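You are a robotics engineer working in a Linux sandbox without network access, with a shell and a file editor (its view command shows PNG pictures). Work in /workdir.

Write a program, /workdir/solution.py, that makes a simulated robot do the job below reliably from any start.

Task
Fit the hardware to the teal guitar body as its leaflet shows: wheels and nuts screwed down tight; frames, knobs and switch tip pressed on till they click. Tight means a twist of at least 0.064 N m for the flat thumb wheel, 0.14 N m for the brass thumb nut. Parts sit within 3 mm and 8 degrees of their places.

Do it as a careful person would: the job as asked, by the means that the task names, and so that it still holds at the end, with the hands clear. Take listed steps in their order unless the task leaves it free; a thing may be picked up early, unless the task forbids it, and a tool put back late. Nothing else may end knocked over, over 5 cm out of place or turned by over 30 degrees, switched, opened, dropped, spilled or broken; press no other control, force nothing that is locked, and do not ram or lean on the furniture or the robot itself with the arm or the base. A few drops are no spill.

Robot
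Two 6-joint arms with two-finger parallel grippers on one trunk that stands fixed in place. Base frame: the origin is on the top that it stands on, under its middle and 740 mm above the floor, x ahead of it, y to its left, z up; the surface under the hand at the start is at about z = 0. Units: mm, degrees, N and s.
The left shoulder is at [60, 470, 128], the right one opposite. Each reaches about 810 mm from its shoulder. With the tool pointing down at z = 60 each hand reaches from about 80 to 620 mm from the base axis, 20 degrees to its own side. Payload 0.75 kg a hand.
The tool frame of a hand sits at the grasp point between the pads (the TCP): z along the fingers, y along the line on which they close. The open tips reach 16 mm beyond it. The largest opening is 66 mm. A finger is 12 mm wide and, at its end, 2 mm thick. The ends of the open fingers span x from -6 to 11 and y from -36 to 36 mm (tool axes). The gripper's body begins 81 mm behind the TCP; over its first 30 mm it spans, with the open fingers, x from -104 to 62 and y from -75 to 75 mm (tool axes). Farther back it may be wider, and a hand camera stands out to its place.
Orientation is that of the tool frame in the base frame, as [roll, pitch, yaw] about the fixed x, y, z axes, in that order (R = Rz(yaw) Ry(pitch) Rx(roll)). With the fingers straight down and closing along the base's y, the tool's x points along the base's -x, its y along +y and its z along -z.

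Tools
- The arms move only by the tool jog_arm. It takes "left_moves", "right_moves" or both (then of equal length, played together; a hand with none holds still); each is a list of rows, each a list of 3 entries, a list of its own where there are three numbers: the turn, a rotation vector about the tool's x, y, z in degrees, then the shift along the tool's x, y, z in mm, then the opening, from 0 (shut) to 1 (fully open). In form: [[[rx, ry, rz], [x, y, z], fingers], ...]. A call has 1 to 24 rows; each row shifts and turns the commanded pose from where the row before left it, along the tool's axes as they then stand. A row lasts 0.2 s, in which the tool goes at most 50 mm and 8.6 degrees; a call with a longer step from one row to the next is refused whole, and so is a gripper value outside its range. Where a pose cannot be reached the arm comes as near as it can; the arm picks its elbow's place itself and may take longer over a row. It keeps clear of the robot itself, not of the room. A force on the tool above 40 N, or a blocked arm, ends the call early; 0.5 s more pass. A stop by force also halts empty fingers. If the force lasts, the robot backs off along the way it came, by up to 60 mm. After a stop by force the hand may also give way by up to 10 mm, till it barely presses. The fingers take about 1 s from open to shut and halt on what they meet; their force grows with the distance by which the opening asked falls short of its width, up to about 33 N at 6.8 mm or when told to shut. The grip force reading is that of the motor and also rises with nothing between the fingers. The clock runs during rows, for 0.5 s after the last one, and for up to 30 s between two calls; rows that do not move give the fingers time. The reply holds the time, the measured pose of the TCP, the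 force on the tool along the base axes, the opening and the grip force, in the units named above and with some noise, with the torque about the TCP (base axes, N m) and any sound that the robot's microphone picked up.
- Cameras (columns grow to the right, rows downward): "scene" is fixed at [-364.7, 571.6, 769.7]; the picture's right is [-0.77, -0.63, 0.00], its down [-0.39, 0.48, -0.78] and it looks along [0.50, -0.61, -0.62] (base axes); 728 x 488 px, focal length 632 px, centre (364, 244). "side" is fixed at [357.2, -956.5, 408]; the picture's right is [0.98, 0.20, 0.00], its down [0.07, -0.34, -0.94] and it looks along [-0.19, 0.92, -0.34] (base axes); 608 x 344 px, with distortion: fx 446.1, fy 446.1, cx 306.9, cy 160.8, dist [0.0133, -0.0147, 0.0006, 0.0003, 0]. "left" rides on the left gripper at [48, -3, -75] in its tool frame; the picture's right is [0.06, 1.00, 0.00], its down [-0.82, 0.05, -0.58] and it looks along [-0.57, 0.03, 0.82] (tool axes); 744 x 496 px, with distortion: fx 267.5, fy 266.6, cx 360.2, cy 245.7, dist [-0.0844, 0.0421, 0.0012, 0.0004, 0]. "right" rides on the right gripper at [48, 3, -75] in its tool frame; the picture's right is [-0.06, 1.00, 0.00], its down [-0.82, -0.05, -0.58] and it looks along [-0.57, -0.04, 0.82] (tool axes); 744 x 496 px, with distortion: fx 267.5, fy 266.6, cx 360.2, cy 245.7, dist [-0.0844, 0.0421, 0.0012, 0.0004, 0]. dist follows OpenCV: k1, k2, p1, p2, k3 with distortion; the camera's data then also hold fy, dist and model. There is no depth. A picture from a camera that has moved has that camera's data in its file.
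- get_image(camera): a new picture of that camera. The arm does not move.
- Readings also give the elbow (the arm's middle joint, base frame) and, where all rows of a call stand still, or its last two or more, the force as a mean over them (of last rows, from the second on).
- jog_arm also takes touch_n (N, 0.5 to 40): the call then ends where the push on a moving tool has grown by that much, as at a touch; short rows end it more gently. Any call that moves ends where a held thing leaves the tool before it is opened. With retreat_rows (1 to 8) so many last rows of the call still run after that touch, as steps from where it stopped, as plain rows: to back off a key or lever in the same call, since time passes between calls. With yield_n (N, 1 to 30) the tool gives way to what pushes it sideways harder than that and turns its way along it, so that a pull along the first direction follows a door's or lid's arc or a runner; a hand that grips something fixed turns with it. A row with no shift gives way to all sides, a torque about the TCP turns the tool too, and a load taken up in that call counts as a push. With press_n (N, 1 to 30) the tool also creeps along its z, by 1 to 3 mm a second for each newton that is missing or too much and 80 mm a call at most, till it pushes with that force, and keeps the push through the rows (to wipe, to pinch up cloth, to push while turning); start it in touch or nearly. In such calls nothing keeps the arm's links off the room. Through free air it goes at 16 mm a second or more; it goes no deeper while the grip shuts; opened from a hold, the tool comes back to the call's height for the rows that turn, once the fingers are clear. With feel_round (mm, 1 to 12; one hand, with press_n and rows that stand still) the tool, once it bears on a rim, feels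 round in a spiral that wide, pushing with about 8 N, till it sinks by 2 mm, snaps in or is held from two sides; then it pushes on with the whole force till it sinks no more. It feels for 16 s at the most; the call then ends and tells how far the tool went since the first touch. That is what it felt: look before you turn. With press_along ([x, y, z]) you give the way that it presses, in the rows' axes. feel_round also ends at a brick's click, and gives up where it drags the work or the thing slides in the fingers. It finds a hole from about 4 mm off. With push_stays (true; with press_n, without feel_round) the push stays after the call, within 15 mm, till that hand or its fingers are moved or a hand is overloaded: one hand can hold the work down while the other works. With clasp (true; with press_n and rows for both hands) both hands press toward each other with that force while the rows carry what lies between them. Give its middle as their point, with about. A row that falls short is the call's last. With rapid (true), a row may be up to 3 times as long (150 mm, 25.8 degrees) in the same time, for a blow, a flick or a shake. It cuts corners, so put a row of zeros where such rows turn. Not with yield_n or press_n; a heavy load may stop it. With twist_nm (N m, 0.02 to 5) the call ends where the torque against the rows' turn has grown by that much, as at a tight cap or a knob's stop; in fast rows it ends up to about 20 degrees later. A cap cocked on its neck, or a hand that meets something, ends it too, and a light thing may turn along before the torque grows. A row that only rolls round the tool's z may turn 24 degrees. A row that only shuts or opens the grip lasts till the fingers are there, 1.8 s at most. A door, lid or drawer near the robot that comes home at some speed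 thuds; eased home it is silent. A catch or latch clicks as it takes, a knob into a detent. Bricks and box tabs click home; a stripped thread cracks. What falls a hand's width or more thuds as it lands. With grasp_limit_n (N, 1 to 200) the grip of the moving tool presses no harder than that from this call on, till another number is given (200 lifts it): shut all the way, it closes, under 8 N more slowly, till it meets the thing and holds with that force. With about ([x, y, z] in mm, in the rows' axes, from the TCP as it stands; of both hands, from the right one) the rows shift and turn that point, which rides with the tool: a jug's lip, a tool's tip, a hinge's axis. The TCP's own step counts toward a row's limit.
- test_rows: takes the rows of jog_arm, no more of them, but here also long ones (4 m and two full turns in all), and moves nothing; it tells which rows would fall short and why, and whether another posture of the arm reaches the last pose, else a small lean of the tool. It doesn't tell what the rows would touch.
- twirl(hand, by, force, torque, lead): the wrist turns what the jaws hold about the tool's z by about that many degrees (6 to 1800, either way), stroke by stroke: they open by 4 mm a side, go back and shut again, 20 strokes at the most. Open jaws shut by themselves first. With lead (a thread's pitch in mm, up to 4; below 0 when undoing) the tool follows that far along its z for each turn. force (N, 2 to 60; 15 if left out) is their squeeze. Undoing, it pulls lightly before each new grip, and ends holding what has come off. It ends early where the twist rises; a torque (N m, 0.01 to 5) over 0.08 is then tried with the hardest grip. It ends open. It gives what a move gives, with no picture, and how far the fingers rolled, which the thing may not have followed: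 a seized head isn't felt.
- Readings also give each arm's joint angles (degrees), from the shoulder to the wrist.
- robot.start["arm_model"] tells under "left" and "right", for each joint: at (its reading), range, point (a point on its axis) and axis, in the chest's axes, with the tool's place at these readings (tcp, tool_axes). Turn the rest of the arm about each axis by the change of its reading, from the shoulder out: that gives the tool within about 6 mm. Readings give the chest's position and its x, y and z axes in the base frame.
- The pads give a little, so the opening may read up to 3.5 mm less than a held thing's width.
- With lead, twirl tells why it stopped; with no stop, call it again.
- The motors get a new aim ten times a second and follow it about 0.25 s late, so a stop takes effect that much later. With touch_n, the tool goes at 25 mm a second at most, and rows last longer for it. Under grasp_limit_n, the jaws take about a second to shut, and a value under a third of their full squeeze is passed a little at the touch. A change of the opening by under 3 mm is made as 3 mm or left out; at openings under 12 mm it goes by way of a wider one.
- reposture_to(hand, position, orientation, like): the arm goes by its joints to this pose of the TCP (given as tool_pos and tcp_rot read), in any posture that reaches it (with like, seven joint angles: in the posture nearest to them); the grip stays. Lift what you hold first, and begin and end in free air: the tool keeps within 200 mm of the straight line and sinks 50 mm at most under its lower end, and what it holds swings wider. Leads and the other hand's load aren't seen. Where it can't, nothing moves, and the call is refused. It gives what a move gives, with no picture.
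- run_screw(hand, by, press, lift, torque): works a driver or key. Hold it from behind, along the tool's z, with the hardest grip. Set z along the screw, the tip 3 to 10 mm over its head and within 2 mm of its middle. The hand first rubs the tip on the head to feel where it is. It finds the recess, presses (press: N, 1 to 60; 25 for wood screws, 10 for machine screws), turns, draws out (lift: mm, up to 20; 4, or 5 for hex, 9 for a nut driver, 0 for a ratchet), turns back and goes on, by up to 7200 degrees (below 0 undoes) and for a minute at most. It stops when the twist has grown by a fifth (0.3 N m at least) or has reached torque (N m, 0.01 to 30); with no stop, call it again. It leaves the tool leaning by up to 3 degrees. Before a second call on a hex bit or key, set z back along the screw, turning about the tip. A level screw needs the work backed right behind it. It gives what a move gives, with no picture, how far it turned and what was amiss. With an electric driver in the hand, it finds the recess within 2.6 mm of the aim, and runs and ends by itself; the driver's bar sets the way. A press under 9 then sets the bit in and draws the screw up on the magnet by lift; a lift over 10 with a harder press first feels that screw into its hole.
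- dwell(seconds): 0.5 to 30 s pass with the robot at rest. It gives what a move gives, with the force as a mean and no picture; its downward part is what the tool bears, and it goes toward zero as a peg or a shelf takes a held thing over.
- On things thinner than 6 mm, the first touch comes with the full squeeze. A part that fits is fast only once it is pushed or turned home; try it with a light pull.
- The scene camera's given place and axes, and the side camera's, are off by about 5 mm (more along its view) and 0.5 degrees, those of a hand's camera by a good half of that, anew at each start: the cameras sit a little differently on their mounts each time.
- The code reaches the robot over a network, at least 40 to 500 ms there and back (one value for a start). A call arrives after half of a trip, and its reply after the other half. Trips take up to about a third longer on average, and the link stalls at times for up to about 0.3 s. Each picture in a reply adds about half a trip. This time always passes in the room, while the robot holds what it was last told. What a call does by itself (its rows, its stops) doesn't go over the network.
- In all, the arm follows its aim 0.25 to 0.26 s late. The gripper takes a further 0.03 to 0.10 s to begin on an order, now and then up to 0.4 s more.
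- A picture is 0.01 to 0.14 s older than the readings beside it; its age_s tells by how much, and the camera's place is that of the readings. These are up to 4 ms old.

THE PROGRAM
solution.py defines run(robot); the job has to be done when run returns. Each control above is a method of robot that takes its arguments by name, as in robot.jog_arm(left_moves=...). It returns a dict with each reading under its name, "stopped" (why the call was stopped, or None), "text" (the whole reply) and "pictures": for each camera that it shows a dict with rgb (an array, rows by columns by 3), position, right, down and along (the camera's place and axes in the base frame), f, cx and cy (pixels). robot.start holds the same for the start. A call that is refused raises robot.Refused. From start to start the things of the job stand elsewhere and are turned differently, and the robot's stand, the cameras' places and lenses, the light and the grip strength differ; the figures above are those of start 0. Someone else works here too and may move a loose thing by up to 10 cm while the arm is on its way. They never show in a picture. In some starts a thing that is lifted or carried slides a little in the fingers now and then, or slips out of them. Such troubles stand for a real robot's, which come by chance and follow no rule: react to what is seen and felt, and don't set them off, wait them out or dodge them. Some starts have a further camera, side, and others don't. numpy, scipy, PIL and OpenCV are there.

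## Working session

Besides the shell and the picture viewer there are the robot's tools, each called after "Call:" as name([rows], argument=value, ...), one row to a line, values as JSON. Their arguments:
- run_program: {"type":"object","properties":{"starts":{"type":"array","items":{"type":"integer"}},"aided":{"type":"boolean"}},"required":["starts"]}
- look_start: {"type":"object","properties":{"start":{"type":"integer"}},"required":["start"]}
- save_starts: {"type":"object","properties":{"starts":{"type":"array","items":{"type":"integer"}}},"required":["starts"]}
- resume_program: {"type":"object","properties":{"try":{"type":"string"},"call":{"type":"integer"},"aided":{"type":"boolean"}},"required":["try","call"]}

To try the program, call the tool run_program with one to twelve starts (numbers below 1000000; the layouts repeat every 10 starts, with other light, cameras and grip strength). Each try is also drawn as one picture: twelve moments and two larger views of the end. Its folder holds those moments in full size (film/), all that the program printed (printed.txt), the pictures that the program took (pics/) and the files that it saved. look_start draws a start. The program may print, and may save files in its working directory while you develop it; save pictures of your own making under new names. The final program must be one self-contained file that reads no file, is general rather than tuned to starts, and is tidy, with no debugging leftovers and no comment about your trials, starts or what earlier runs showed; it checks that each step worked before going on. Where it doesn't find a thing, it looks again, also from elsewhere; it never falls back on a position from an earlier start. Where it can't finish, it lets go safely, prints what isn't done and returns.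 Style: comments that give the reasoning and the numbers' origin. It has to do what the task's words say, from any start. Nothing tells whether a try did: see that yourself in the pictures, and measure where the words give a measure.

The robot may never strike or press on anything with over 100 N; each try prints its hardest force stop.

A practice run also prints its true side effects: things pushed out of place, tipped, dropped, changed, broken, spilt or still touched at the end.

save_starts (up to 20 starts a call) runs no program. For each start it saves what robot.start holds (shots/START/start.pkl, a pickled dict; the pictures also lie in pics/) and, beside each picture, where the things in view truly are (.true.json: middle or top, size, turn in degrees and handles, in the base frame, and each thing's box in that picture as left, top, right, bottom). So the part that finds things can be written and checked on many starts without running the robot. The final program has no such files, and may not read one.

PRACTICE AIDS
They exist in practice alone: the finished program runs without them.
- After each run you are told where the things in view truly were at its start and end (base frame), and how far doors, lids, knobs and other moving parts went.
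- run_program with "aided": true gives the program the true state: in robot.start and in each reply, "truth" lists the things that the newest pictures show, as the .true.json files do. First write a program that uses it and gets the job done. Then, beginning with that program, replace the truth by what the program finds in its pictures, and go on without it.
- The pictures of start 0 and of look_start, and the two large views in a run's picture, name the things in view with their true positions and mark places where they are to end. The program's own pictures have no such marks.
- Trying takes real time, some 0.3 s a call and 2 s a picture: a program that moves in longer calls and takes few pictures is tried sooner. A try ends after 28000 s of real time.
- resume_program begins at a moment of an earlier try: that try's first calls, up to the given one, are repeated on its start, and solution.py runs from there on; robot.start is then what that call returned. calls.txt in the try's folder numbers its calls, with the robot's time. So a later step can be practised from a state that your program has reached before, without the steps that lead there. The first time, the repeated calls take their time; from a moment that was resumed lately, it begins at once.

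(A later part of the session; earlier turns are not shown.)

```bash
cd /workdir; cat src/7_find.py; cat mk.sh dev/harness.py dev/x9.py
```

```text
# ---------------------------------------------------------------- finding the parts

class Mosaic:
    """The edges of many pictures, laid into a plan of the bench at any height.

    Only edges that truly lie at that height fall on the same spot in all the pictures.
    """

    CELL, BLUR = 1.5, 1.6
    SLANT = 1.2   # tangent of the steepest slant at which a picture is still used

    def __init__(self, pictures):
        self.pictures = pictures
        eyes = np.array([picture.camera[:3, 3] for picture in pictures])
        self.corner = (eyes[:, :2] - eyes[:, 2:]).min(0).clip((-100, -560), None)
        far = (eyes[:, :2] + eyes[:, 2:]).max(0).clip(None, (720, 560))
        self.size = tuple(((far - self.corner) / self.CELL).astype(int))
        cells = np.stack(np.meshgrid(*[np.arange(2, n, 4) for n in self.size], indexing="ij"), -1)
        points = np.dstack([self.corner + cells * self.CELL, np.full(cells.shape[:2], 15)])
        views = sum(picture.shows(picture.pixels(points)) & self.steep(points - picture.camera[:3, 3])
                    for picture in pictures)
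        self.views = cv2.resize(views.astype(np.float32), self.size[::-1]).clip(1, None)

    def steep(self, rays):
        return norm(rays[..., :2], axis=-1) < -self.SLANT * rays[..., 2]

    def draw(self, points, steps, weights, size):
        """Two planes with the length of the edges in each cell, by their doubled direction angle."""
        cells = np.round(points / self.CELL).astype(int)
        inside = np.all((cells >= 0) & (cells < size), axis=1)
        values = (weights * (steps @ (1, 1j)) ** 2 / (norm(steps, axis=1) + 1e-9))[inside]
        index = np.ravel_multi_index(cells[inside].T, size)
        return [np.bincount(index, part, np.prod(size)).reshape(size).astype(np.float32)
                for part in (values.real, values.imag)]

    def plan(self, height):
        ends, weights = [], []
        for picture in self.pictures:
            rays, strength = picture.edge_rays()
            rays, eye = rays @ picture.camera[:3, :3].T, picture.camera[:3, 3]
            steep = self.steep(rays[:, 0])
            ends.append(eye[:2] + rays[steep, :, :2] / rays[steep, :, 2:] * (height - eye[2]))
            weights.append(strength[steep])
        ends = np.vstack(ends) - self.corner
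        planes = self.draw(ends.mean(1), ends[:, 1] - ends[:, 0], np.concatenate(weights), self.size)
        planes = [cv2.GaussianBlur(plane / self.views, (0, 0), self.BLUR / self.CELL) for plane in planes]
        return [plane / (np.hypot(*planes) / 0.4).clip(1) for plane in planes]

    def matches(self, shape, rest, period, allowed, count):
        """The poses at which a shape, lying as in rest but shifted and turned, fits the edges best."""
        points, directions = shape.contour(apply(inv(rest), (0, 0, 1e4)), smallest=8)
        points, directions = apply(rest, points), directions @ rest[:3, :3].T
        height = np.percentile(points[:, 2], 60)
        top = np.abs(points[:, 2] - height) < (3.5 if lean(rest) < 0.1 else 9)
        points, directions = points[top], directions[top]
        across = points[:, :2] / np.abs(points[:, :2]).max(0)
        sides = np.eye(4)[np.c_[across, -across].argmax(1)]
        radius = norm(points[:, :2], axis=1).max()
        half, planes, found = int(radius / self.CELL) + 2, self.plan(height), []
        for yaw in np.arange(0, max(period, 1e-3), min(3.5 / radius, 0.26)):
            at, along = (apply(turn(2, yaw), a)[:, :2] for a in (points, directions))
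            pattern = self.draw(at + half * self.CELL, along, 1 / len(at), (2 * half + 1,) * 2)
            score = sum(cv2.filter2D(a, -1, b, borderType=cv2.BORDER_CONSTANT) for a, b in zip(planes, pattern))
            peaks = np.argwhere((score > 0.1) & (score >= 0.9 * cv2.dilate(score, np.ones((5, 5)))))
            peaks = peaks[allowed(self.corner + peaks * self.CELL)]
            # One long edge can outdo a small part, so the two weakest of its four sides count.
            wanted = (along @ (1, 1j)) ** 2
            uv = (peaks[:, None] + at / self.CELL)[..., ::-1]
            each = lookup(planes[0], uv) * wanted.real + lookup(planes[1], uv) * wanted.imag
            merit = np.sort(each @ sides / sides.sum(0).clip(1), axis=1)[:, :2].mean(1)
            found += [(merit[i], self.corner + peaks[i] * self.CELL, yaw) for i in np.argsort(-merit)[:200]]
        chosen = []
        for merit, at, yaw in sorted(found, key=lambda f: -f[0]):
            if len(chosen) < count and all(norm(at - T[:2, 3] + rest[:2, 3]) > 9 for T in chosen):
                chosen.append(standing(*at, 0, yaw) @ rest)
        return chosen


def shown(picture, shape, T):
    """The share of a shape's edges that a picture can show."""
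    points = shape.contour(apply(inv(T), picture.camera[:3, 3]))[0]
    seen = apply(inv(picture.camera) @ T, points)
    return np.mean((seen[:, 2] > 15) & picture.shows(picture.project(seen)))


def appraise(pictures, shape, T, others=()):
    """Fit a shape in each of the nearest pictures that show it: its pose, mean support and the fits."""
    middle = apply(T, corner_points(shape).mean(0))
    near = sorted(pictures, key=lambda picture: norm(picture.camera[:3, 3] - middle))[:8]
    fits = [(picture, fit([picture], shape, T, (2, 2, 0.7, 0.01, 0.01, 0.07), others,
                          (3, 2, 1.5), pivot=shift(*middle)))
            for picture in [picture for picture in near if shown(picture, shape, T) > 0.75][:4]]
    if not fits:
        return T, 0.0, []
    weights = np.array([f.support for _, f in fits]) + 1e-3
    step = np.average([to_vector(inv(T) @ f.pose) for _, f in fits], 0, weights ** 4)
    return T @ from_vector(step), weights.mean(), fits


def tint(picture, shape, T):
    """A shape's colour against the wood round it, as logarithms: brightness, and blue over red."""
    rims = corner_points(shape)
    middle = rims.mean(0)
    inside = picture.pixels(apply(T, middle + 0.75 * (rims - middle)))
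    around = picture.pixels(apply(T, middle) + along_circle(norm(rims - middle, axis=1).max() + 12, 0)[0])
    rgb, wood = (lookup(picture.fine, uv[picture.shows(uv) | ~picture.shows(uv).any()]) + 3
                 for uv in (inside, around))
    rgb = np.log(rgb / np.median(wood, 0))
    return np.percentile(rgb.mean(1), 35), np.median(rgb[:, 2] - rgb[:, 0])


def colour_gap(kind, fits):
    """How unlike the kind a fitted thing looks.  Glare bleaches brass, so the yellowest view counts."""
    tints = np.array([tint(picture, kind.shape, f.pose) for picture, f in fits])
    return (0.3 * abs(tints[:, 0].mean().clip(BLACK[0], SILVER[0]) - kind.colour[0])
            + abs(tints[:, 1].min().clip(-0.3, 0.4) - np.clip(kind.colour[1], -0.3, 0.4)))


def lying(kind):
    return shift(z=kind.width / 2) @ turn(0, np.pi / 2) @ shift(z=-kind.height / 2)


def disc(radius, at):
    return along_circle(radius, 0, at)[0][:, :2]


class Part:
    def __init__(self, kind, pose):
        self.kind, self.pose = kind, pose


class Bench:
    """What is known to be where."""

    LEAST_SUPPORT = 0.5   # true parts have 0.55 to 1 in views from above, other things under 0.45

    def __init__(self, arms, body):
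        self.body, self.loose, self.done, self.racks = body, [], [], {}
        # Till the leaflet has been found, all the bench behind the guitar is left alone.
        self.card, self.card_margin = standing(*apply(body, (175, 60, 0))[:2], 0), 90
        octagon = 110 * np.c_[np.cos((np.arange(8) + 0.5) * np.pi / 4), np.sin((np.arange(8) + 0.5) * np.pi / 4)]
        # The robot's trunk and the arms' feet, and the other jobs that lie left and right of this one.
        self.fixtures = [(75, disc(48, (0, 0))), (500, disc(30, (-15, 0))),
                         (40, rectangle(1000, 400, (300, 675))), (300, rectangle(300, 400, (660, 700))),
                         (100, rectangle(1000, 300, (300, -750)))]
        for arm in arms:
            self.fixtures += [(14, octagon + arm.shoulder[:2]), (300, disc(66, arm.shoulder[:2]))]

    def seat(self, step, body=None):
        return (self.body if body is None else body) @ standing(*step.at, step.seat, step.yaw)

    def fitted(self, body=None):
        return [(step.kind.shape, self.seat(step, body)) for step in self.done]

    def terrain(self, without=None, racks=True):
        things = [(BODY, self.body)] + self.fitted()
        things += [(part.kind.shape, part.pose) for part in self.loose if part is not without]
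        things += list(self.racks.items()) if racks else []
        found = [column for thing in things for column in columns(*thing)]
        found.append((self.body[2, 3], apply(self.body, body_outline(6)[0])[:, :2]))
        # The leaflet leans back as a staircase; behind it stands the wall.
        for depth in range(0, 160, 10):
            strip = rectangle(200 - depth, CARD_WIDTH + 2 * self.card_margin, (100 + depth / 2, 0))
            found.append(((depth + 15) * np.tan(CARD_SLOPE), apply(self.card, np.c_[strip, np.zeros(4)])[:, :2]))
        found.append((500, rectangle(400, 1800, (self.card[0, 3] + 360, 0))))
        return Terrain(self.fixtures + found)

    def find_card(self, pictures):
        starts = [self.card @ turn(2, yaw * DEG) @ turn(1, -CARD_SLOPE) for yaw in np.arange(-9, 10, 1.5)]
        best = max((fit(pictures, CARD, T, (20, 20, 2, 0.003, 0.003, 0.1), pivot=shift(*T[:3, 3]), reaches=(8, 5, 3, 2))
                    for T in search(pictures, CARD, starts, grid((75, 3), (120, 3), (0, 1)), blur=2.5)),
                   key=lambda f: f.support)
        if best.support > 0.35:
            self.card, self.card_margin = standing(*best.pose[:2, 3], 0, heading(best.pose)), 10

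    def missing(self, kind):
        wanted = sum(step.kind is kind and step not in self.done for step in STEPS)
        return wanted - sum(part.kind is kind for part in self.loose)

    def rests(self, kind):
        """The ways in which a part may lie, each with the turn after which it looks the same."""
        if kind is SWITCH_TIP:
            return [(shift(z=z) @ lying(kind), 2 * np.pi) for z in [0] + kind.perches]
        return [(shift(z=z), 0 if kind.spins == ROUND else 2 * np.pi / kind.spins) for z in kind.perches + [0]]

    def find_parts(self, pictures):
        """Add the missing parts that the pictures show to the loose ones."""
        mosaic = Mosaic(pictures)
        for kind in KINDS:
            if self.missing(kind) > 0:
                self.find_kind(kind, mosaic)
        self.find_racks(pictures)

    def find_kind(self, kind, mosaic):
        terrain, found = self.terrain(racks=False), []
        for rest, period in self.rests(kind):
            floor = apply(rest, corner_points(kind.shape))[:, 2].min()
            for T in mosaic.matches(kind.shape, rest, period, lambda at: terrain.bears(at, floor), 6):
                T, support, fits = appraise(mosaic.pictures, kind.shape, T)
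                if support > self.LEAST_SUPPORT:
                    gap = colour_gap(kind, fits) if floor < BODY_HEIGHT / 2 else 0
                    note('   cand', kind.name, fmt(T), round(support, 2), round(gap, 2), len(fits))   #D
                    found += [(support - gap / 2, T)] if gap < 0.55 else []
        for _, T in sorted(found, key=lambda f: -f[0]):
            rims = apply(T, corner_points(kind.shape))
            if self.missing(kind) > 0 and terrain.bears(rims, rims[:, 2].min()).mean() > 0.7:
                self.loose.append(Part(kind, T))
                terrain = self.terrain(racks=False)

    def find_racks(self, pictures):
        """The racks lie under the parts that are perched on them."""
        wheels, rings, guards = ([part.pose[:3, 3] for part in self.loose if part.kind is kind
                                  and abs(part.pose[2, 3] - kind.perches[0]) < 4]
                                 for kind in (THUMB_WHEEL, SWITCH_RING, PICKGUARD))
        if len(wheels) == 2:
            x, y, _ = wheels[1] - wheels[0]
            options = [standing(*np.mean(wheels, 0)[:2], 0, np.arctan2(y, x) + side * np.pi / 2) for side in (-1, 1)]
            self.racks[WHEEL_RACK] = max(options, key=lambda T: fit(pictures, WHEEL_RACK, T, [0.1] * 3 + [1e-3] * 3, reaches=(3,)).support)
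        if rings and guards:
            x, y, _ = guards[0] - rings[0]
            self.racks[RING_RACK] = standing(*rings[0][:2], 0, np.arctan2(y, x))
#!/bin/bash
# usage: mk.sh [dev script]  -> builds solution.py
cd /workdir
if [ -z "$1" ]; then cat src/[0-9]*.py > solution.py; else cat src/[0-9]*.py dev/harness.py "$@" > solution.py; fi
python3 -m py_compile solution.py && wc -l solution.py


# ================================================================ DEV ONLY
import pickle, time, traceback, os
np.set_printoptions(precision=2, suppress=True, linewidth=220)
class Spy:
    def __init__(s, robot):
        s._r = robot; s.start = robot.start; s.Refused = robot.Refused; s.log = []; s.n = 0; s.truth = {}; s.notes = open('notes.txt', 'w')
        s.take(robot.start)
    def take(s, r):
        s.last_truth = r.get('truth')
    def __getattr__(s, name):
        f = getattr(s._r, name)
        def g(**k):
            t = time.time()
            try: r = f(**k)
            except s.Refused as e:
                s.n += 1; note('REFUSED', name, e); raise
            s.n += 1
            if name == 'get_image': s.take(r)
            s.log.append((s.n, name, k, {a: b for a, b in r.items() if a != 'pictures'} if isinstance(r, dict) else r))
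            if name != 'get_image' and 'every row is in reach' not in r['text']:
                txt = r['text'] if isinstance(r, dict) else str(r)
                ex = [l for l in txt.split('\n') if l and not l.startswith(('left_', 'right_', 'chest', 'clock')) and 'joints allow' not in l]
                if ex or r.get('stopped'): note('  <', name if name != 'jog_arm' else '', *(f'{a}={np.round(b, 2) if a != "hand" else b}' for a, b in k.items() if not a.endswith('moves')), short(' | '.join(ex) or str(r.get('stopped'))))
            return r
        return g
SPY = None
def short(t):
    for a, b in (('; the commanded pose is now the measured one', ' [cmd=meas]'), ("; the commanded pose now lies on the row's line, as far along as the tool got", ' [cmd on line]'), ('stopped in row', 'row'), (' (right hand)', ''), (' (left hand)', ''), ('tool went since the first touch', 'went'), ('the force on the tool changed by as much as was asked', 'touch'), ('the torque grew by the amount asked', 'twist'), ('it sank and bears again, or is held from two sides', 'sank')): t = t.replace(a, b)
    return t[:400]
def note(*a):
    print(f'[{SPY.n}]' if SPY else '', *a, file=SPY.notes if SPY else None, flush=True)
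def fmt(T):
    return '(%.1f %.1f %.1f|%.1f %.1f %.1f)' % (*T[:3, 3], *Rotation.from_matrix(T[:3, :3]).as_euler('xyz', degrees=True))
def fv(T):
    v = to_vector(T); return '(%.2f %.2f %.2f|%.2f %.2f %.2f)' % (*v[:3], *(v[3:] / DEG))
def overlay(picture, items, name, zoom=2, crop=None):
    im = (255 * (picture.lens['rgb'] / 255.) ** .7).astype(np.uint8)[:, :, ::-1]
    im = cv2.resize(im, None, fx=zoom, fy=zoom, interpolation=cv2.INTER_CUBIC)
    for k, (shape, T) in enumerate(items):
        pts, _ = visible_edges(picture, shape, T, [it for j, it in enumerate(items) if j != k and hasattr(it[0], 'hides')])
        for u, v in (picture.pixels(apply(T, pts)) + .5) * zoom - .5:
            cv2.circle(im, (int(u * 8), int(v * 8)), 6, [(0, 0, 255), (255, 0, 255), (0, 255, 0), (255, 128, 0)][k % 4], -1, cv2.LINE_AA, 3)
    if crop: im = im[crop[1] * zoom:crop[3] * zoom, crop[0] * zoom:crop[2] * zoom]
    cv2.putText(im, str(name), (4, 16), 0, .55, (0, 255, 255), 1)
    if name: cv2.imwrite(f'o_{SPY.n if SPY else 0:04d}_{name}.jpg', im, [1, 88])
    return im
KEPT = []
def keep(picture, tag='', **extra):
    KEPT.append(dict(n=SPY.n, tag=tag, data=picture.lens, camera=picture.camera, tool=getattr(picture, 'tool', None), q=getattr(picture, 'q', None), free=picture.free > .5, truth=SPY.last_truth, **extra))
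def dev(main):
    def run(robot):
        global SPY
        SPY = Spy(robot); t = time.time(); c = time.process_time()
        try: main(SPY)
        except Exception: note(traceback.format_exc()); print(traceback.format_exc()[-700:])
        finally:
            note('real %.0f cpu %.0f' % (time.time() - t, time.process_time() - c))
            pickle.dump(SPY.log, open('log.pkl', 'wb')); pickle.dump(KEPT, open('kept.pkl', 'wb'))
    return run
def fixed(arms, body, card):
    circle = lambda r, at: along_circle(r, 0, at)[0][:, :2]
    cols = [(500, rectangle(200, 1800, (775, 0))), (75, circle(48, (0, 0))), (500, circle(30, (-15, 0))), (40, rectangle(1000, 400, (300, 690))), (100, rectangle(1000, 300, (300, -750)))]
    for arm in arms: cols += [(18, circle(108, arm.shoulder[:2])), (300, circle(68, arm.shoulder[:2]))]
    cols += [(BODY_HEIGHT, apply(body, body_outline(6)[0])[:, :2])] + columns(BODY, body)
    cols += [((s + 12) * np.tan(CARD_SLOPE), apply(card, np.c_[rectangle(200 - s, 560, (100 + s / 2, 0)), np.zeros(4)])[:, :2]) for s in range(0, 150, 12)]
    return cols
def main(robot):
    arms = [Arm(robot, s) for s in ('left', 'right')]
    for arm in arms:
        arm.mount, sup = find_mount(robot.start['pictures'][arm.side], arm.told_mount, arm.width); note(arm.side, sup, fv(inv(arm.told_mount) @ arm.mount))
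        arm.follow([parking(arm)])
    pic = Picture(robot.get_image(camera='scene')['pictures']['scene']); keep(pic, 'scene')
    S = Survey(arms, search_body(pic))
    ter = Terrain(fixed(arms, S.body, standing(S.body[0, 3] + 165, 0, 0)))
    for arm, sg in ((arms[1], 1), (arms[0], -1)):
        V = [((0, -40), 45, 260), ((0, -70), 100, 200), ((-70, -60), 0, 190), ((30, -60), 60, 165), ((-80, -90), 130, 165)] if sg > 0 else [((0, 110), 45, 260), ((0, 90), 100, 200), ((-60, 110), 0, 190), ((50, 120), 60, 165), ((-60, 100), 130, 165)]
        for i, (at, yaw, d) in enumerate(V):
            T = viewpoint(arm, ter, apply(S.body, (*at, 0)), d, sg * yaw * DEG)
            if T is None: note('skip'); continue
            travel(arm, ter, T)
            pic = arm.look(); keep(pic, 'body', side=arm.side)
            B = search_body(pic) if i == 0 else S.body
            f = fit([pic], BODY, B, [10, 10, 10, .07, .07, .07], reaches=(16, 12, 8, 5, 3, 2, 1.5), prior=S.body)
            note(arm.side, i, fv(inv(S.body) @ f.pose), round(f.support, 2), f.count)
            if f.support > .75: S.add(arm, pic, f)
        note('    ', fmt(S.body), arm.offsets / DEG)
        T = viewpoint(arm, ter, np.array([S.body[0, 3] + 240, -sg * 90, 90]), 330, sg * 20 * DEG, -35 * DEG)
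        if T is not None: travel(arm, ter, T); keep(arm.look(), 'card', side=arm.side); note('card', fmt(arm.tool))
        y = -330 if sg > 0 else 280
        for at in [(x, y) for x in range(610, 0, -65)] + [(70, -sg * 170), (140, -sg * 130), (110, -sg * 50)]:
            T = viewpoint(arm, ter, np.array([*at, 0.]), 240, 0, 15 * DEG)
            if T is None: note('skip', at); continue
            travel(arm, ter, T); keep(arm.look(), 'scan', side=arm.side); note('scan', at, fmt(arm.tool), arm.miss(T))
        travel(arm, ter, parking(arm))
    pickle.dump((S.body, [(a.side, a.offsets, a.mount) for a in arms]), open('cal.pkl', 'wb'))
run = dev(main)
```

```bash
cd /workdir; cat dev/common.py dev/x8.py; cat tmp/ld.py tmp/t5.py tmp/n.sh tmp/raw.py tmp/show.py
```

```text
def aim(target, yaw, distance, pitch=0):
    R = turn(2, yaw) @ turn(1, pitch) @ DOWN
    return shift(*(np.array(target) - apply(R, np.array([48, 0, -75]) + distance * np.array([-.33, 0, .944])))) @ R
def travel(arm, T, height=140):
    A = arm.tool
    up, over = shift(z=max(0, height - A[2, 3])) @ A, shift(z=max(0, height - T[2, 3])) @ T
    while not arm.reaches(up) and up[2, 3] > A[2, 3]: up = shift(z=-10) @ up
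    while not arm.reaches(over) and over[2, 3] > T[2, 3]: over = shift(z=-10) @ over
    arm.follow(arm.line(up, 35) + arm.swing(up, over) + arm.line(T, 35, over))
def home(arm): travel(arm, standing(300, 400 * np.sign(arm.shoulder[1]), 200) @ DOWN)
def setup(robot, sides=('right', 'left')):
    arms = [Arm(robot, s) for s in ('left', 'right')]
    for arm in arms:
        arm.mount, sup = find_mount(robot.start['pictures'][arm.side], arm.told_mount, arm.width); note(arm.side, sup, fv(inv(arm.told_mount) @ arm.mount))
        home(arm)
    S = Survey(arms, search_body(Picture(robot.start['pictures']['scene'])))
    for arm, sg in ((arms[1], 1), (arms[0], -1)):
        if arm.side not in sides: continue
        V = [((0, -40), 45, 260), ((0, -70), 100, 200), ((-70, -60), 0, 170), ((30, -60), 60, 150), ((-80, -90), 130, 150)] if sg > 0 else [((0, 110), 45, 260), ((0, 90), 100, 200), ((-60, 110), 0, 170), ((50, 120), 60, 150), ((-60, 100), 130, 150)]
        for i, (at, yaw, d) in enumerate(V):
            T = aim(apply(S.body, (*at, 0)), sg * yaw * DEG, d)
            if not arm.reaches(T): note('skip'); continue
            travel(arm, T, 0)
            pic = arm.look(); keep(pic, 'body')
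            B = search_body(pic) if i == 0 else S.body
            f = fit([pic], BODY, B, [10, 10, 10, .07, .07, .07], reaches=(16, 12, 8, 5, 3, 2, 1.5), prior=S.body)
            note(arm.side, i, fv(inv(S.body) @ f.pose), round(f.support, 2), f.count)
            if f.support > .75: S.add(arm, pic, f)
        note('    ', fmt(S.body), arm.offsets / DEG)
        home(arm)
    return arms, S
def truths(robot):
    T = {}
    for t in robot.start['truth']: T.setdefault(t['name'], []).append(standing(*t['centre'][:2], t['foot_top_z'][0], t['yaw'] * DEG))
    return T
PAD = 16.2
def crop(p, items, at, r, name, size=420):
    uv = p.pixels(np.array([at]))[0]; z = size / 2 / r
    M = np.array([[z, 0, z * (r - uv[0])], [0, z, z * (r - uv[1])]])
    im = cv2.warpAffine((255 * (p.lens['rgb'] / 255) ** .7).astype(np.uint8)[:, :, ::-1], M, (size, size), flags=cv2.INTER_CUBIC)
    for k, (shape, T) in enumerate(items):
        pts, _ = visible_edges(p, shape, T, [it for j, it in enumerate(items) if j != k])
        for u, v in p.pixels(apply(T, pts)) @ M[:, :2].T + M[:, 2]: cv2.circle(im, (int(u * 8), int(v * 8)), 7, [(0, 0, 255), (255, 0, 255), (0, 255, 0)][k % 3], -1, cv2.LINE_AA, 3)
    cv2.putText(im, f'{SPY.n} {name}', (3, 14), 0, .5, (0, 255, 255), 1); cv2.imwrite(f'c_{SPY.n:04d}.png', im)
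def find(arm, shape, P, yaw_doubt, half=7):
    pic = arm.look()
    c = search(pic, shape, [P], grid((half, .7), (half, .7), (0, 1)))
    f = max((fit([pic], shape, T, [5, 5, 1.5, .01, .01, yaw_doubt]) for T in c), key=lambda f: f.support)
    note('find', fmt(f.pose), round(f.support, 2), f.count); keep(pic, 'find', P=f.pose); crop(pic, [(shape, f.pose)], f.pose[:3, 3], 110, 'find')
    return f.pose
def state(arm, tag, ref=None):
    note(tag, fmt(arm.tool) if ref is None else fv(inv(ref[0]) @ arm.tool @ ref[1]), 'w', arm.width, 'F', arm.force)
UP = (0, 0, 1)
def tru(name, at):
    ts = [t for t in SPY.log[-1][3].get('truth', []) if name in t['name']] or [t for t in SPY.last_truth if name in t['name']]
    if not ts: return 'not seen'
    t = min(ts, key=lambda t: norm(np.array(t['centre'][:2]) - at[:2])); return f"{t['centre']} yaw {t['yaw']} tilt {t['tilt']} z {t['foot_top_z']}"
def pick(arm, shape, P, G, width, yaw_doubt=1e-4, **k):
    arm.opening = min(66, width + 14)
    travel(arm, shift(z=45) @ P @ G)
    P = find(arm, shape, P, yaw_doubt)
    arm.move(shift(z=24) @ P @ G)
    P = find(arm, shape, P, yaw_doubt, 2)
    note('ease', arm.ease(P @ G, UP)); state(arm, 'at grasp', (P @ G, np.eye(4)))
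    arm.set_fingers(0, **k); state(arm, 'closed', (P @ G, np.eye(4)))
    grip = inv(arm.tool) @ P
    arm.move(shift(z=25) @ arm.tool, 8); state(arm, 'lifted')
    return grip
def in_hand(arm, pic, shape, grip, spread):
    f = fit([pic], shape, pic.tool @ grip, spread)
    g = inv(pic.tool) @ f.pose
    note('in hand', fv(inv(grip) @ g), round(f.support, 2), f.count)
    return g
def align(arm, S, shape, grip, place, gap, spread, others=()):
    B = S.body
    travel(arm, shift(z=gap + 24) @ B @ place @ inv(grip))
    g0 = grip
    for h in (16, 9):
        arm.move(shift(z=gap + h) @ B @ place @ inv(grip))
        pic = arm.look(); grip = in_hand(arm, pic, shape, g0, spread)
        f = fit([pic], BODY, B, [2, 2, 2, .01, .01, .01], [(shape, pic.tool @ grip)] + [(s, B @ p) for s, p in others], reaches=(5, 3, 2, 1.5))
        note('body', fv(inv(B @ place) @ f.pose @ place), round(f.support, 2), f.count, ' part rel', fv(inv(f.pose @ place) @ pic.tool @ grip))
        keep(pic, 'align', P=pic.tool @ grip, B=f.pose)
        B = f.pose
    crop(pic, [(shape, pic.tool @ grip), (BODY, f.pose)], (pic.tool @ grip)[:3, 3], 110, 'align')
    note('ease', arm.ease(shift(z=gap) @ B @ place @ inv(grip), UP, (0,)))
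    return B @ place, grip
def snapshot(arm, at, name, r=110):
    pic = arm.look(); keep(pic, name); crop(pic, [], at, r, name)
def screw(R, X, grip, name, target, destroy):
    def st(tag): note(tag, (R.tool[:3, 3] - X[:3, 3]), 'J6 %.0f' % (R.q[5] / DEG), 'w', R.width, 'tw %.2f' % R.twist, tru(name, X[:3, 3]))
    z = (R.tool @ grip)[2, 3] + PAD + 1
    st('in')
    for k in range(8):
        R.set_fingers(26); R.roll(-160 * DEG - R.q[5])
        H = standing(*X[:2, 3], z, heading(R.tool @ DOWN)) @ DOWN
        if norm(H[:3, 3] - R.tool[:3, 3]) > 2.2: st('back'); R.ease(H, UP, ())
        R.set_fingers(0); st('shut')
        ok = R.roll(320 * DEG, twist_nm=0.1); st('roll'); z -= .7
        if not ok: break
    if R.q[5] > 60 * DEG: R.set_fingers(26); R.roll(-160 * DEG - R.q[5]); R.set_fingers(0); st('shut')
    for k in range(3):
        ok = R.roll(44 * DEG, 2 * DEG, twist_nm=target); st('slow')
        if not ok: break
    if destroy:
        R.set_fingers(26); R.roll(-160 * DEG - R.q[5]); R.set_fingers(0); st('shut'); tw = []
        for k in range(20): R.roll(6 * DEG, 3.1 * DEG); tw.append(R.twist)
        note(np.array(tw)); st('forced'); R.roll(200 * DEG); st('forced')
    R.set_fingers(27); st('open'); R.move(shift(z=40) @ R.tool, 10); snapshot(R, X[:3, 3], 'after'); st('left')
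def nearest_yaw(P, G, want):
    return min((P @ turn(2, a) for a in (0, np.pi)), key=lambda Q: abs(wrap(heading(Q @ G @ DOWN) - want)))
def insert(R, X, grip, name, press=5):
    ref = X, grip; state(R, 'hover', ref)
    R.follow([], 10, press_n=press, feel_round=3); R.lag *= 0; state(R, 'feel', ref); note(tru(name, X[:3, 3])); snapshot(R, X[:3, 3], 'feel')
def main(robot):
    (L, R), S = setup(robot, ['right'])
    T = truths(robot)
    for i in (0, 1):
        P = standing(*T['flat thumb wheel'][i][:3, 3], 20 * DEG)
        grip = pick(R, WHEEL, P, shift(x=0, z=PAD + 0.5) @ DOWN, 19)
        X, grip = align(R, S, WHEEL, grip, standing(*BRIDGE_POSTS[i], BRIDGE_POST.top, 50 * DEG), 3, [1, 1, .7, .02, .02, 1e-4])
        insert(R, X, grip, 'wheel'); screw(R, X, grip, 'wheel', .16, i)
    for name, shape, y, w, top in (('black tailpiece', TAILPIECE, -94, 19, 24.4), ('silver bridge', BRIDGE, -46, 14, 23.2)):
        G = shift(z=PAD + 2) @ turn(2, np.pi / 2) @ DOWN @ shift(x=-3)
        P = nearest_yaw(T[name][0], G, 0.3)
        grip = pick(R, shape, P, G, w, .05)
        X, grip = align(R, S, shape, grip, standing(0, y, top, -np.pi / 2), 3, [1, 1, .7, .03, .02, .02])
        insert(R, X, grip, name)
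        R.set_fingers(w + 10); R.move(shift(z=40) @ R.tool, 10); snapshot(R, X[:3, 3], 'after'); note(tru(name, X[:3, 3]))
    for i in (0, 1):
        P = standing(*T['brass thumb nut'][i][:3, 3], 20 * DEG)
        grip = pick(R, NUT, P, shift(x=0, z=PAD + 3) @ DOWN, 19)
        X, grip = align(R, S, NUT, grip, standing(*TAIL_STUDS[i], TAIL_STUD.top, 50 * DEG), 3, [1, 1, .7, .02, .02, 1e-4])
        insert(R, X, grip, 'nut'); screw(R, X, shift(z=-2) @ grip, 'nut', .24, i)
    P = standing(*T['black guitar knob'][0][:3, 3], 20 * DEG)
    grip = pick(R, KNOB, P, shift(x=1, z=PAD + 3) @ DOWN, 25)
    X, grip = align(R, S, KNOB, grip, standing(*POTS[2], POT.top, 50 * DEG), 3, [1, 1, .7, .02, .02, 1e-4])
    insert(R, X, grip, 'knob')
    for f in (10, 16, 22, 28): R.follow([], 8, press_n=f); state(R, 'press', (X, grip)); note(tru('knob', X[:3, 3]))
    R.set_fingers(36); R.move(shift(z=40) @ R.tool, 10); snapshot(R, X[:3, 3], 'after')
    home(R)
run = dev(main)
import pickle,glob,sys,time,os
os.chdir('/workdir')
for f in sorted(glob.glob('src/[0-9]*.py')): exec(compile(open(f).read(),f,'exec'))
exec(open('dev/harness.py').read())
class FakeRobot:
    def __init__(s,n=0): s.start=pickle.load(open(f'shots/{n}/start.pkl','rb'))
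def log(run): return pickle.load(open(glob.glob(f'runs/{run}*/log.pkl')[0],'rb'))
def kept(run): return pickle.load(open(glob.glob(f'runs/{run}*/kept.pkl')[0],'rb'))
def picof(k):
    p=Picture(k['data'],k['camera']);p.free=k['free'].astype(np.float32);p.tool=k['tool'];p.q=k['q'];return p
def mont(ims, cols, name='tmp/a.png'):
    h=max(i.shape[0] for i in ims); ww=max(i.shape[1] for i in ims)
    M=np.zeros(((len(ims)+cols-1)//cols*h,cols*ww,3),np.uint8)
    for k,i in enumerate(ims): M[k//cols*h:k//cols*h+i.shape[0],k%cols*ww:k%cols*ww+i.shape[1]]=i
    cv2.imwrite(name,M)
FakeRobot.dwell=lambda s,**k:s.start
FakeRobot.get_image=lambda s,**k:s.start
SCANS=['017_start0']+[f'018_start{n}' for n in (11,2,13,4,15,6,17,8,19)]
def scanset(run):
    """pictures re-located with the final calibration, body, truth"""
    import json
    B,cal=pickle.load(open(glob.glob(f'runs/{run}*/cal.pkl')[0],'rb')); arms={}
    n=int(run.split('start')[1])
    for side,off,m in cal: a=arms[side]=Arm(FakeRobot(n%20),side); a.offsets=off; a.mount=m
    P=[];T={}
    for k in kept(run):
        for t in k['truth'] or []: T[(t['name'],tuple(t['centre']))]=t
        if k['tag']=='scene': continue
        p=picof(k); p.side=k['side']; p.tag=k['tag']; arms[p.side].locate(p); P.append(p)
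    return P,B,list(T.values()),arms
exec(open('tmp/ld.py').read())
LOG=[]
def note(*a): LOG.append(' '.join(map(str,a)))
def one(run):
    cv2.setNumThreads(1); LOG.clear()
    P,B,T,arms=scanset(run); t=time.time(); b=Bench(list(arms.values()),B)
    b.find_card([p for p in P if p.tag=='card']); P=[p for p in P if p.tag=='scan']
    b.find_parts(P); s=f'{run} {time.time()-t:.0f}s card {fmt(b.card)} missing {[k.name for k in KINDS if b.missing(k)]}'
    for p in b.loose:
        tt=min(T,key=lambda t:norm(np.array(t['centre'][:2])-p.pose[:2,3])); d=p.pose[:3,3]-(*tt['centre'][:2],tt['foot_top_z'][0])
        if p.kind is SWITCH_TIP: s+=f'\n    tip {fmt(p.pose)} '+' '.join(l[-12:] for l in LOG if 'tip' in l); tip=p
        elif not all(w in tt['name'] for w in p.kind.name.split()) or norm(d[:2])>12 or abs(d[2])>3.5: s+=f'\n    ?? {p.kind.name} {tt["name"]} {d}'
    s+=' racks '+' '.join(fmt(T) for T in b.racks.values())
    pickle.dump((b.card,[(p.kind.name,p.pose) for p in b.loose],list(b.racks.values())),open(f'tmp/bench_{run}.pkl','wb')); open(f'tmp/cand_{run}.txt','w').write('\n'.join(LOG))
    im=np.zeros((260,260,3),np.uint8)
    if not b.missing(SWITCH_TIP):
        p=appraise(P,TIP,tip.pose)[2][0][0]; u,v=p.pixels(tip.pose[None,:3,3])[0].astype(int); big=np.pad(overlay(p,[(TIP,tip.pose)],'',3),((130,130),(130,130),(0,0))); im=big[3*v:3*v+260,3*u:3*u+260]
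    return s,im
if __name__=='__main__':
    from multiprocessing import Pool
    R=Pool(2).map(one,SCANS); print('\n'.join(r[0] for r in R)); mont([r[1] for r in R],5)
cat /workdir/runs/$1*/notes.txt | sed 's/  */ /g; s/\.0\([],| )]\)/\1/g' | cut -c1-${2:-200}
exec(open('tmp/ld.py').read())
rs=[[int(x) for x in (a.split('-')*2)[:2]] for a in sys.argv[2:]]
for n,name,k,r in log(sys.argv[1]):
    if name in('get_image','test_rows') or not any(a<=n<=b for a,b in rs): continue
    s='left' if 'left_moves' in k else 'right'; rows=k.get(s+'_moves',[])
    print(n,len(rows),np.sum([r_[1] for r_ in rows],0).round(1),np.sum([r_[0] for r_ in rows],0).round(1),{a:b for a,b in k.items() if 'moves' not in a},r[s+'_tool_pos'],r[s+'_tcp_rot'],r[s+'_width'],r[s+'_force'],'t',r['clock'])
import sys,glob,cv2,numpy as np
run=glob.glob(f'/workdir/runs/{sys.argv[1]}*')[0]
rs=[[int(x) for x in (a.split('-')*2)[:2]] for a in sys.argv[2:]] or [(0,9999)]
fs=[f for f in sorted(glob.glob(run+'/c_*.*')) if any(lo<=int(f.split('c_')[-1][:4])<=hi for lo,hi in rs)][:30]
ims=[cv2.imread(f) for f in fs];cols=3 if len(ims)<=6 else 4 if len(ims)<=12 else 5
h=max(i.shape[0] for i in ims);w=max(i.shape[1] for i in ims);M=np.zeros(((len(ims)+cols-1)//cols*h,cols*w,3),np.uint8)
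for k,i in enumerate(ims): M[k//cols*h:k//cols*h+i.shape[0],k%cols*w:k%cols*w+i.shape[1]]=i
cv2.imwrite('/workdir/tmp/a.png',M)
```

View /workdir/start0/pics/000_scene.png

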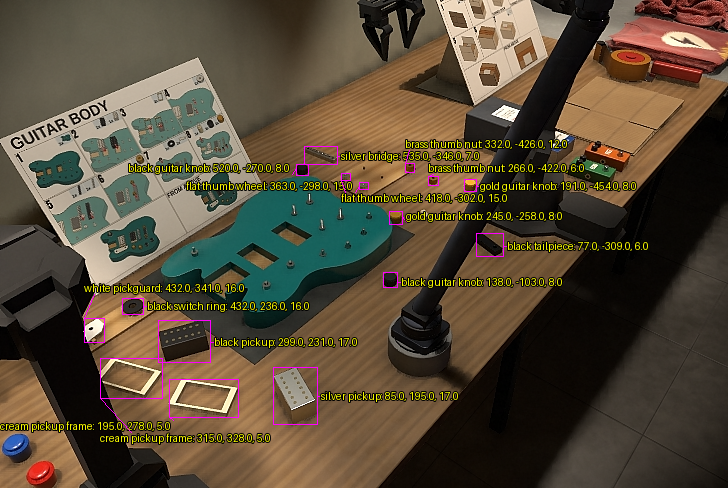

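```bash
cd /workdir; cat tmp/cand_017_start0.txt | cut -c1-100; echo; grep -h -E "tip" tmp/cand_018_start6.txt tmp/cand_018_start8.txt; grep nut tmp/cand_018_start15.txt; python3 - <<'E'
import json,glob
for n in (0,5):
    T={}
    for f in glob.glob(f'/workdir/shots/{n}/pics/*.true.json'):
        d=json.load(open(f))
        for t in (d if isinstance(d,list) else d.get('things',d)):
            T[(t['name'],tuple(t['centre']))]=t
    for t in T.values(): print(n,t['name'],t['centre'],t.get('foot_top_z'),t.get('yaw'),t.get('tilt'),t.get('size'))
E
```

```text
   cand pickguard (430.9 338.1 14.2|0.2 -0.2 -0.5) 0.99 0.0 4
   cand tailpiece (72.8 -312.9 -0.6|0.0 0.2 73.4) 0.86 0.0 4
   cand silver pickup (83.4 190.3 -1.5|-0.5 0.1 67.8) 0.77 0.0 4
   cand silver pickup (298.2 226.8 -0.4|-0.2 -0.1 151.4) 0.94 0.33 4
   cand black pickup (83.4 190.3 -1.5|-0.5 0.1 67.8) 0.77 0.33 4
   cand pickup frame (314.3 324.3 0.3|-0.2 0.0 111.6) 0.89 0.04 4
   cand pickup frame (193.7 274.2 -0.0|-0.1 0.0 118.7) 0.82 0.08 4
   cand pickup frame (305.8 320.3 0.3|-0.1 -0.0 111.8) 0.59 0.05 4
   cand pickup frame (185.7 269.6 0.1|-0.1 0.2 118.6) 0.59 0.03 4
   cand pickup frame (322.8 327.9 0.2|-0.2 -0.1 111.6) 0.67 0.05 4
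   cand pickup frame (201.8 278.6 0.0|-0.2 0.1 118.7) 0.62 0.07 4
   cand bridge (530.3 -349.0 -0.6|0.1 0.4 93.2) 0.76 0.04 4
   cand switch ring (431.2 233.2 14.1|-0.1 -0.0 0.0) 0.88 0.01 4
   cand black knob (187.2 -453.1 5.3|0.2 -0.1 0.0) 0.87 1.0 2
   cand black knob (513.4 -274.0 5.8|0.0 -0.0 -0.0) 0.68 0.03 4
   cand black knob (236.8 -263.8 5.7|-0.1 -0.0 0.0) 0.55 0.94 4
   cand black knob (134.3 -107.5 5.6|0.1 -0.1 -0.0) 0.62 0.16 4
   cand black knob (515.4 -272.7 0.2|0.0 -0.1 -0.0) 0.84 0.03 4
   cand black knob (134.6 -106.8 -0.0|0.1 -0.1 -0.0) 0.86 0.15 4
   cand black knob (185.9 -456.2 0.0|-0.1 -0.0 -0.0) 0.89 1.0 2
   cand black knob (240.3 -262.3 0.1|-0.1 -0.2 0.0) 0.77 0.98 4
   cand gold knob (187.2 -453.1 5.3|0.2 -0.1 0.0) 0.87 0.06 2
   cand gold knob (236.8 -263.8 5.7|-0.1 -0.0 0.0) 0.55 0.0 4
   cand gold knob (185.9 -456.2 0.0|-0.1 -0.0 -0.0) 0.89 0.06 2
   cand gold knob (240.3 -262.3 0.1|-0.1 -0.2 0.0) 0.77 0.04 4
   cand thumb wheel (357.9 -301.5 12.0|0.0 -0.0 0.0) 0.92 0.02 4
   cand thumb wheel (326.9 -428.1 12.0|-0.1 0.0 -0.0) 0.76 0.79 4
   cand thumb wheel (413.1 -305.0 12.0|0.0 0.0 0.0) 0.9 0.02 4
   cand thumb wheel (262.2 -422.1 11.9|0.1 -0.0 -0.0) 0.61 0.7 3
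   cand thumb wheel (261.1 -427.5 0.2|-0.1 0.0 0.0) 0.79 0.7 3
   cand thumb wheel (415.5 -304.3 0.2|0.0 -0.0 0.0) 0.67 0.17 4
   cand thumb wheel (360.0 -300.2 0.2|0.0 -0.0 0.0) 0.75 0.32 4
   cand thumb nut (327.1 -428.2 6.1|-0.0 -0.0 0.0) 0.93 0.03 4
   cand thumb nut (262.1 -422.5 5.7|-0.0 -0.0 0.0) 0.74 0.08 3
   cand thumb nut (261.0 -424.9 0.0|-0.0 -0.0 -0.0) 0.97 0.07 3
   cand thumb nut (326.7 -430.5 0.3|-0.0 -0.0 0.0) 0.82 0.01 3
   cand switch tip (208.7 -313.8 6.2|90.0 0.0 -121.1) 0.68 0.16 4
   cand switch tip (191.3 -302.9 6.2|90.0 0.0 58.9) 0.56 0.16 4
   cand switch tip (208.5 -314.0 6.2|90.0 -0.0 -121.2) 0.71 0.16 4
   cand switch tip (208.8 -313.4 6.2|90.0 0.0 -120.5) 0.72 0.15 4
   cand switch tip (207.9 -314.6 12.2|90.0 0.0 -121.2) 0.58 0.15 4
   cand switch tip (208.2 -313.7 12.2|90.0 0.0 -120.7) 0.55 0.15 4

   cand switch tip (383.1 199.8 6.2|90.0 -0.0 -107.8) 0.54 0.4 4
   cand switch tip (176.0 -287.2 6.2|90.0 0.0 88.5) 0.53 0.1 4
   cand switch tip (100.3 148.2 12.3|89.9 -0.0 -44.0) 0.52 0.01 4
   cand switch tip (160.5 96.6 12.3|89.9 0.0 -36.0) 0.56 0.03 4
   cand switch tip (85.8 271.1 12.2|89.9 0.0 42.8) 0.53 0.13 4
   cand switch tip (512.9 -282.1 6.2|90.0 0.0 -151.0) 0.58 0.06 4
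   cand switch tip (515.2 -279.0 6.2|90.0 0.0 -122.2) 0.51 0.13 4
   cand switch tip (514.2 -280.9 6.3|89.9 -0.0 -137.6) 0.57 0.06 4
   cand switch tip (515.5 -279.9 6.2|90.0 -0.0 -137.1) 0.52 0.06 4
   cand switch tip (512.9 -282.4 6.2|90.0 0.0 -150.9) 0.6 0.08 4
   cand switch tip (514.1 -280.1 6.3|89.9 -0.0 -137.2) 0.56 0.06 4
   cand switch tip (497.5 -266.4 12.2|89.9 0.0 44.1) 0.54 0.07 4
   cand switch tip (498.7 -265.4 12.2|90.0 0.0 43.4) 0.54 0.07 4
   cand thumb nut (519.6 -188.3 5.8|-0.0 0.0 0.0) 0.77 0.2 4
   cand thumb nut (523.0 -184.5 0.2|0.1 0.0 -0.0) 0.84 0.2 4
0 silver pickup [85.0, 195.0, 17.0] [0.0, 34.0] 68.0 0 [38.0, 70.0, 34.0]
0 black pickup [299.0, 231.0, 17.0] [0.0, 34.0] -29.0 0 [38.0, 70.0, 34.0]
0 silver bridge [535.0, -346.0, 7.0] [0.0, 14.0] 93.0 0 [14.0, 90.0, 14.0]
0 black tailpiece [77.0, -309.0, 6.0] [0.0, 12.0] -106.0 0 [19.0, 104.0, 12.0]
0 black switch ring [432.0, 236.0, 16.0] [14.0, 17.0] -91.0 0 [35.0, 35.0, 3.0]
0 white pickguard [432.0, 341.0, 16.0] [14.0, 17.0] -91.0 0 [100.0, 41.0, 3.0]
0 cream pickup frame [195.0, 278.0, 5.0] [0.0, 9.0] -61.0 0 [47.0, 90.0, 9.0]
0 cream pickup frame [315.0, 328.0, 5.0] [0.0, 9.0] -68.0 0 [47.0, 90.0, 9.0]
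0 flat thumb wheel [363.0, -298.0, 15.0] [12.0, 18.0] -94.0 0 [19.0, 19.0, 6.0]
0 brass thumb nut [266.0, -422.0, 6.0] [0.0, 12.0] -98.0 0 [19.0, 19.0, 12.0]
0 flat thumb wheel [418.0, -302.0, 15.0] [12.0, 18.0] -94.0 0 [19.0, 19.0, 6.0]
0 brass thumb nut [332.0, -426.0, 12.0] [6.0, 18.0] 137.0 0 [19.0, 19.0, 12.0]
0 gold guitar knob [191.0, -454.0, 8.0] [0.0, 16.0] -104.0 0 [25.0, 25.0, 16.0]
0 gold guitar knob [245.0, -258.0, 8.0] [0.0, 16.0] -179.0 0 [25.0, 25.0, 16.0]
0 black guitar knob [138.0, -103.0, 8.0] [0.0, 16.0] 57.0 0 [25.0, 25.0, 16.0]
0 black guitar knob [520.0, -270.0, 8.0] [0.0, 16.0] 73.0 0 [25.0, 25.0, 16.0]
5 silver pickup [330.0, 239.0, 17.0] [0.0, 34.0] -125.0 0 [38.0, 70.0, 34.0]
5 black pickup [317.0, 393.0, 17.0] [0.0, 34.0] -52.0 0 [38.0, 70.0, 34.0]
5 silver bridge [131.0, -138.0, 7.0] [0.0, 14.0] 157.0 0 [14.0, 90.0, 14.0]
5 black tailpiece [515.0, -398.0, 6.0] [0.0, 12.0] 144.0 0 [19.0, 104.0, 12.0]
5 black switch ring [438.0, 228.0, 16.0] [14.0, 17.0] -88.0 0 [35.0, 35.0, 3.0]
5 white pickguard [433.0, 333.0, 16.0] [14.0, 17.0] -88.0 0 [100.0, 41.0, 3.0]
5 cream pickup frame [585.0, 360.0, 5.0] [0.0, 9.0] -134.0 0 [47.0, 90.0, 9.0]
5 cream pickup frame [147.0, 273.0, 5.0] [0.0, 9.0] 6.0 0 [47.0, 90.0, 9.0]
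5 flat thumb wheel [365.0, -305.0, 15.0] [12.0, 18.0] -90.0 0 [19.0, 19.0, 6.0]
5 brass thumb nut [333.0, -442.0, 10.0] [-2.0, 22.0] 66.0 32 [19.0, 19.0, 12.0]
5 flat thumb wheel [420.0, -305.0, 15.0] [12.0, 18.0] -90.0 0 [19.0, 19.0, 6.0]
5 brass thumb nut [523.0, -179.0, 6.0] [0.0, 12.0] -91.0 0 [19.0, 19.0, 12.0]
5 gold guitar knob [221.0, -373.0, 8.0] [0.0, 16.0] 99.0 0 [25.0, 25.0, 16.0]
5 gold guitar knob [154.0, -292.0, 8.0] [0.0, 16.0] 107.0 0 [25.0, 25.0, 16.0]
5 black guitar knob [213.0, -268.0, 8.0] [0.0, 16.0] -172.0 0 [25.0, 25.0, 16.0]
5 black guitar knob [261.0, -317.0, 8.0] [0.0, 16.0] 140.0 0 [25.0, 25.0, 16.0]
```

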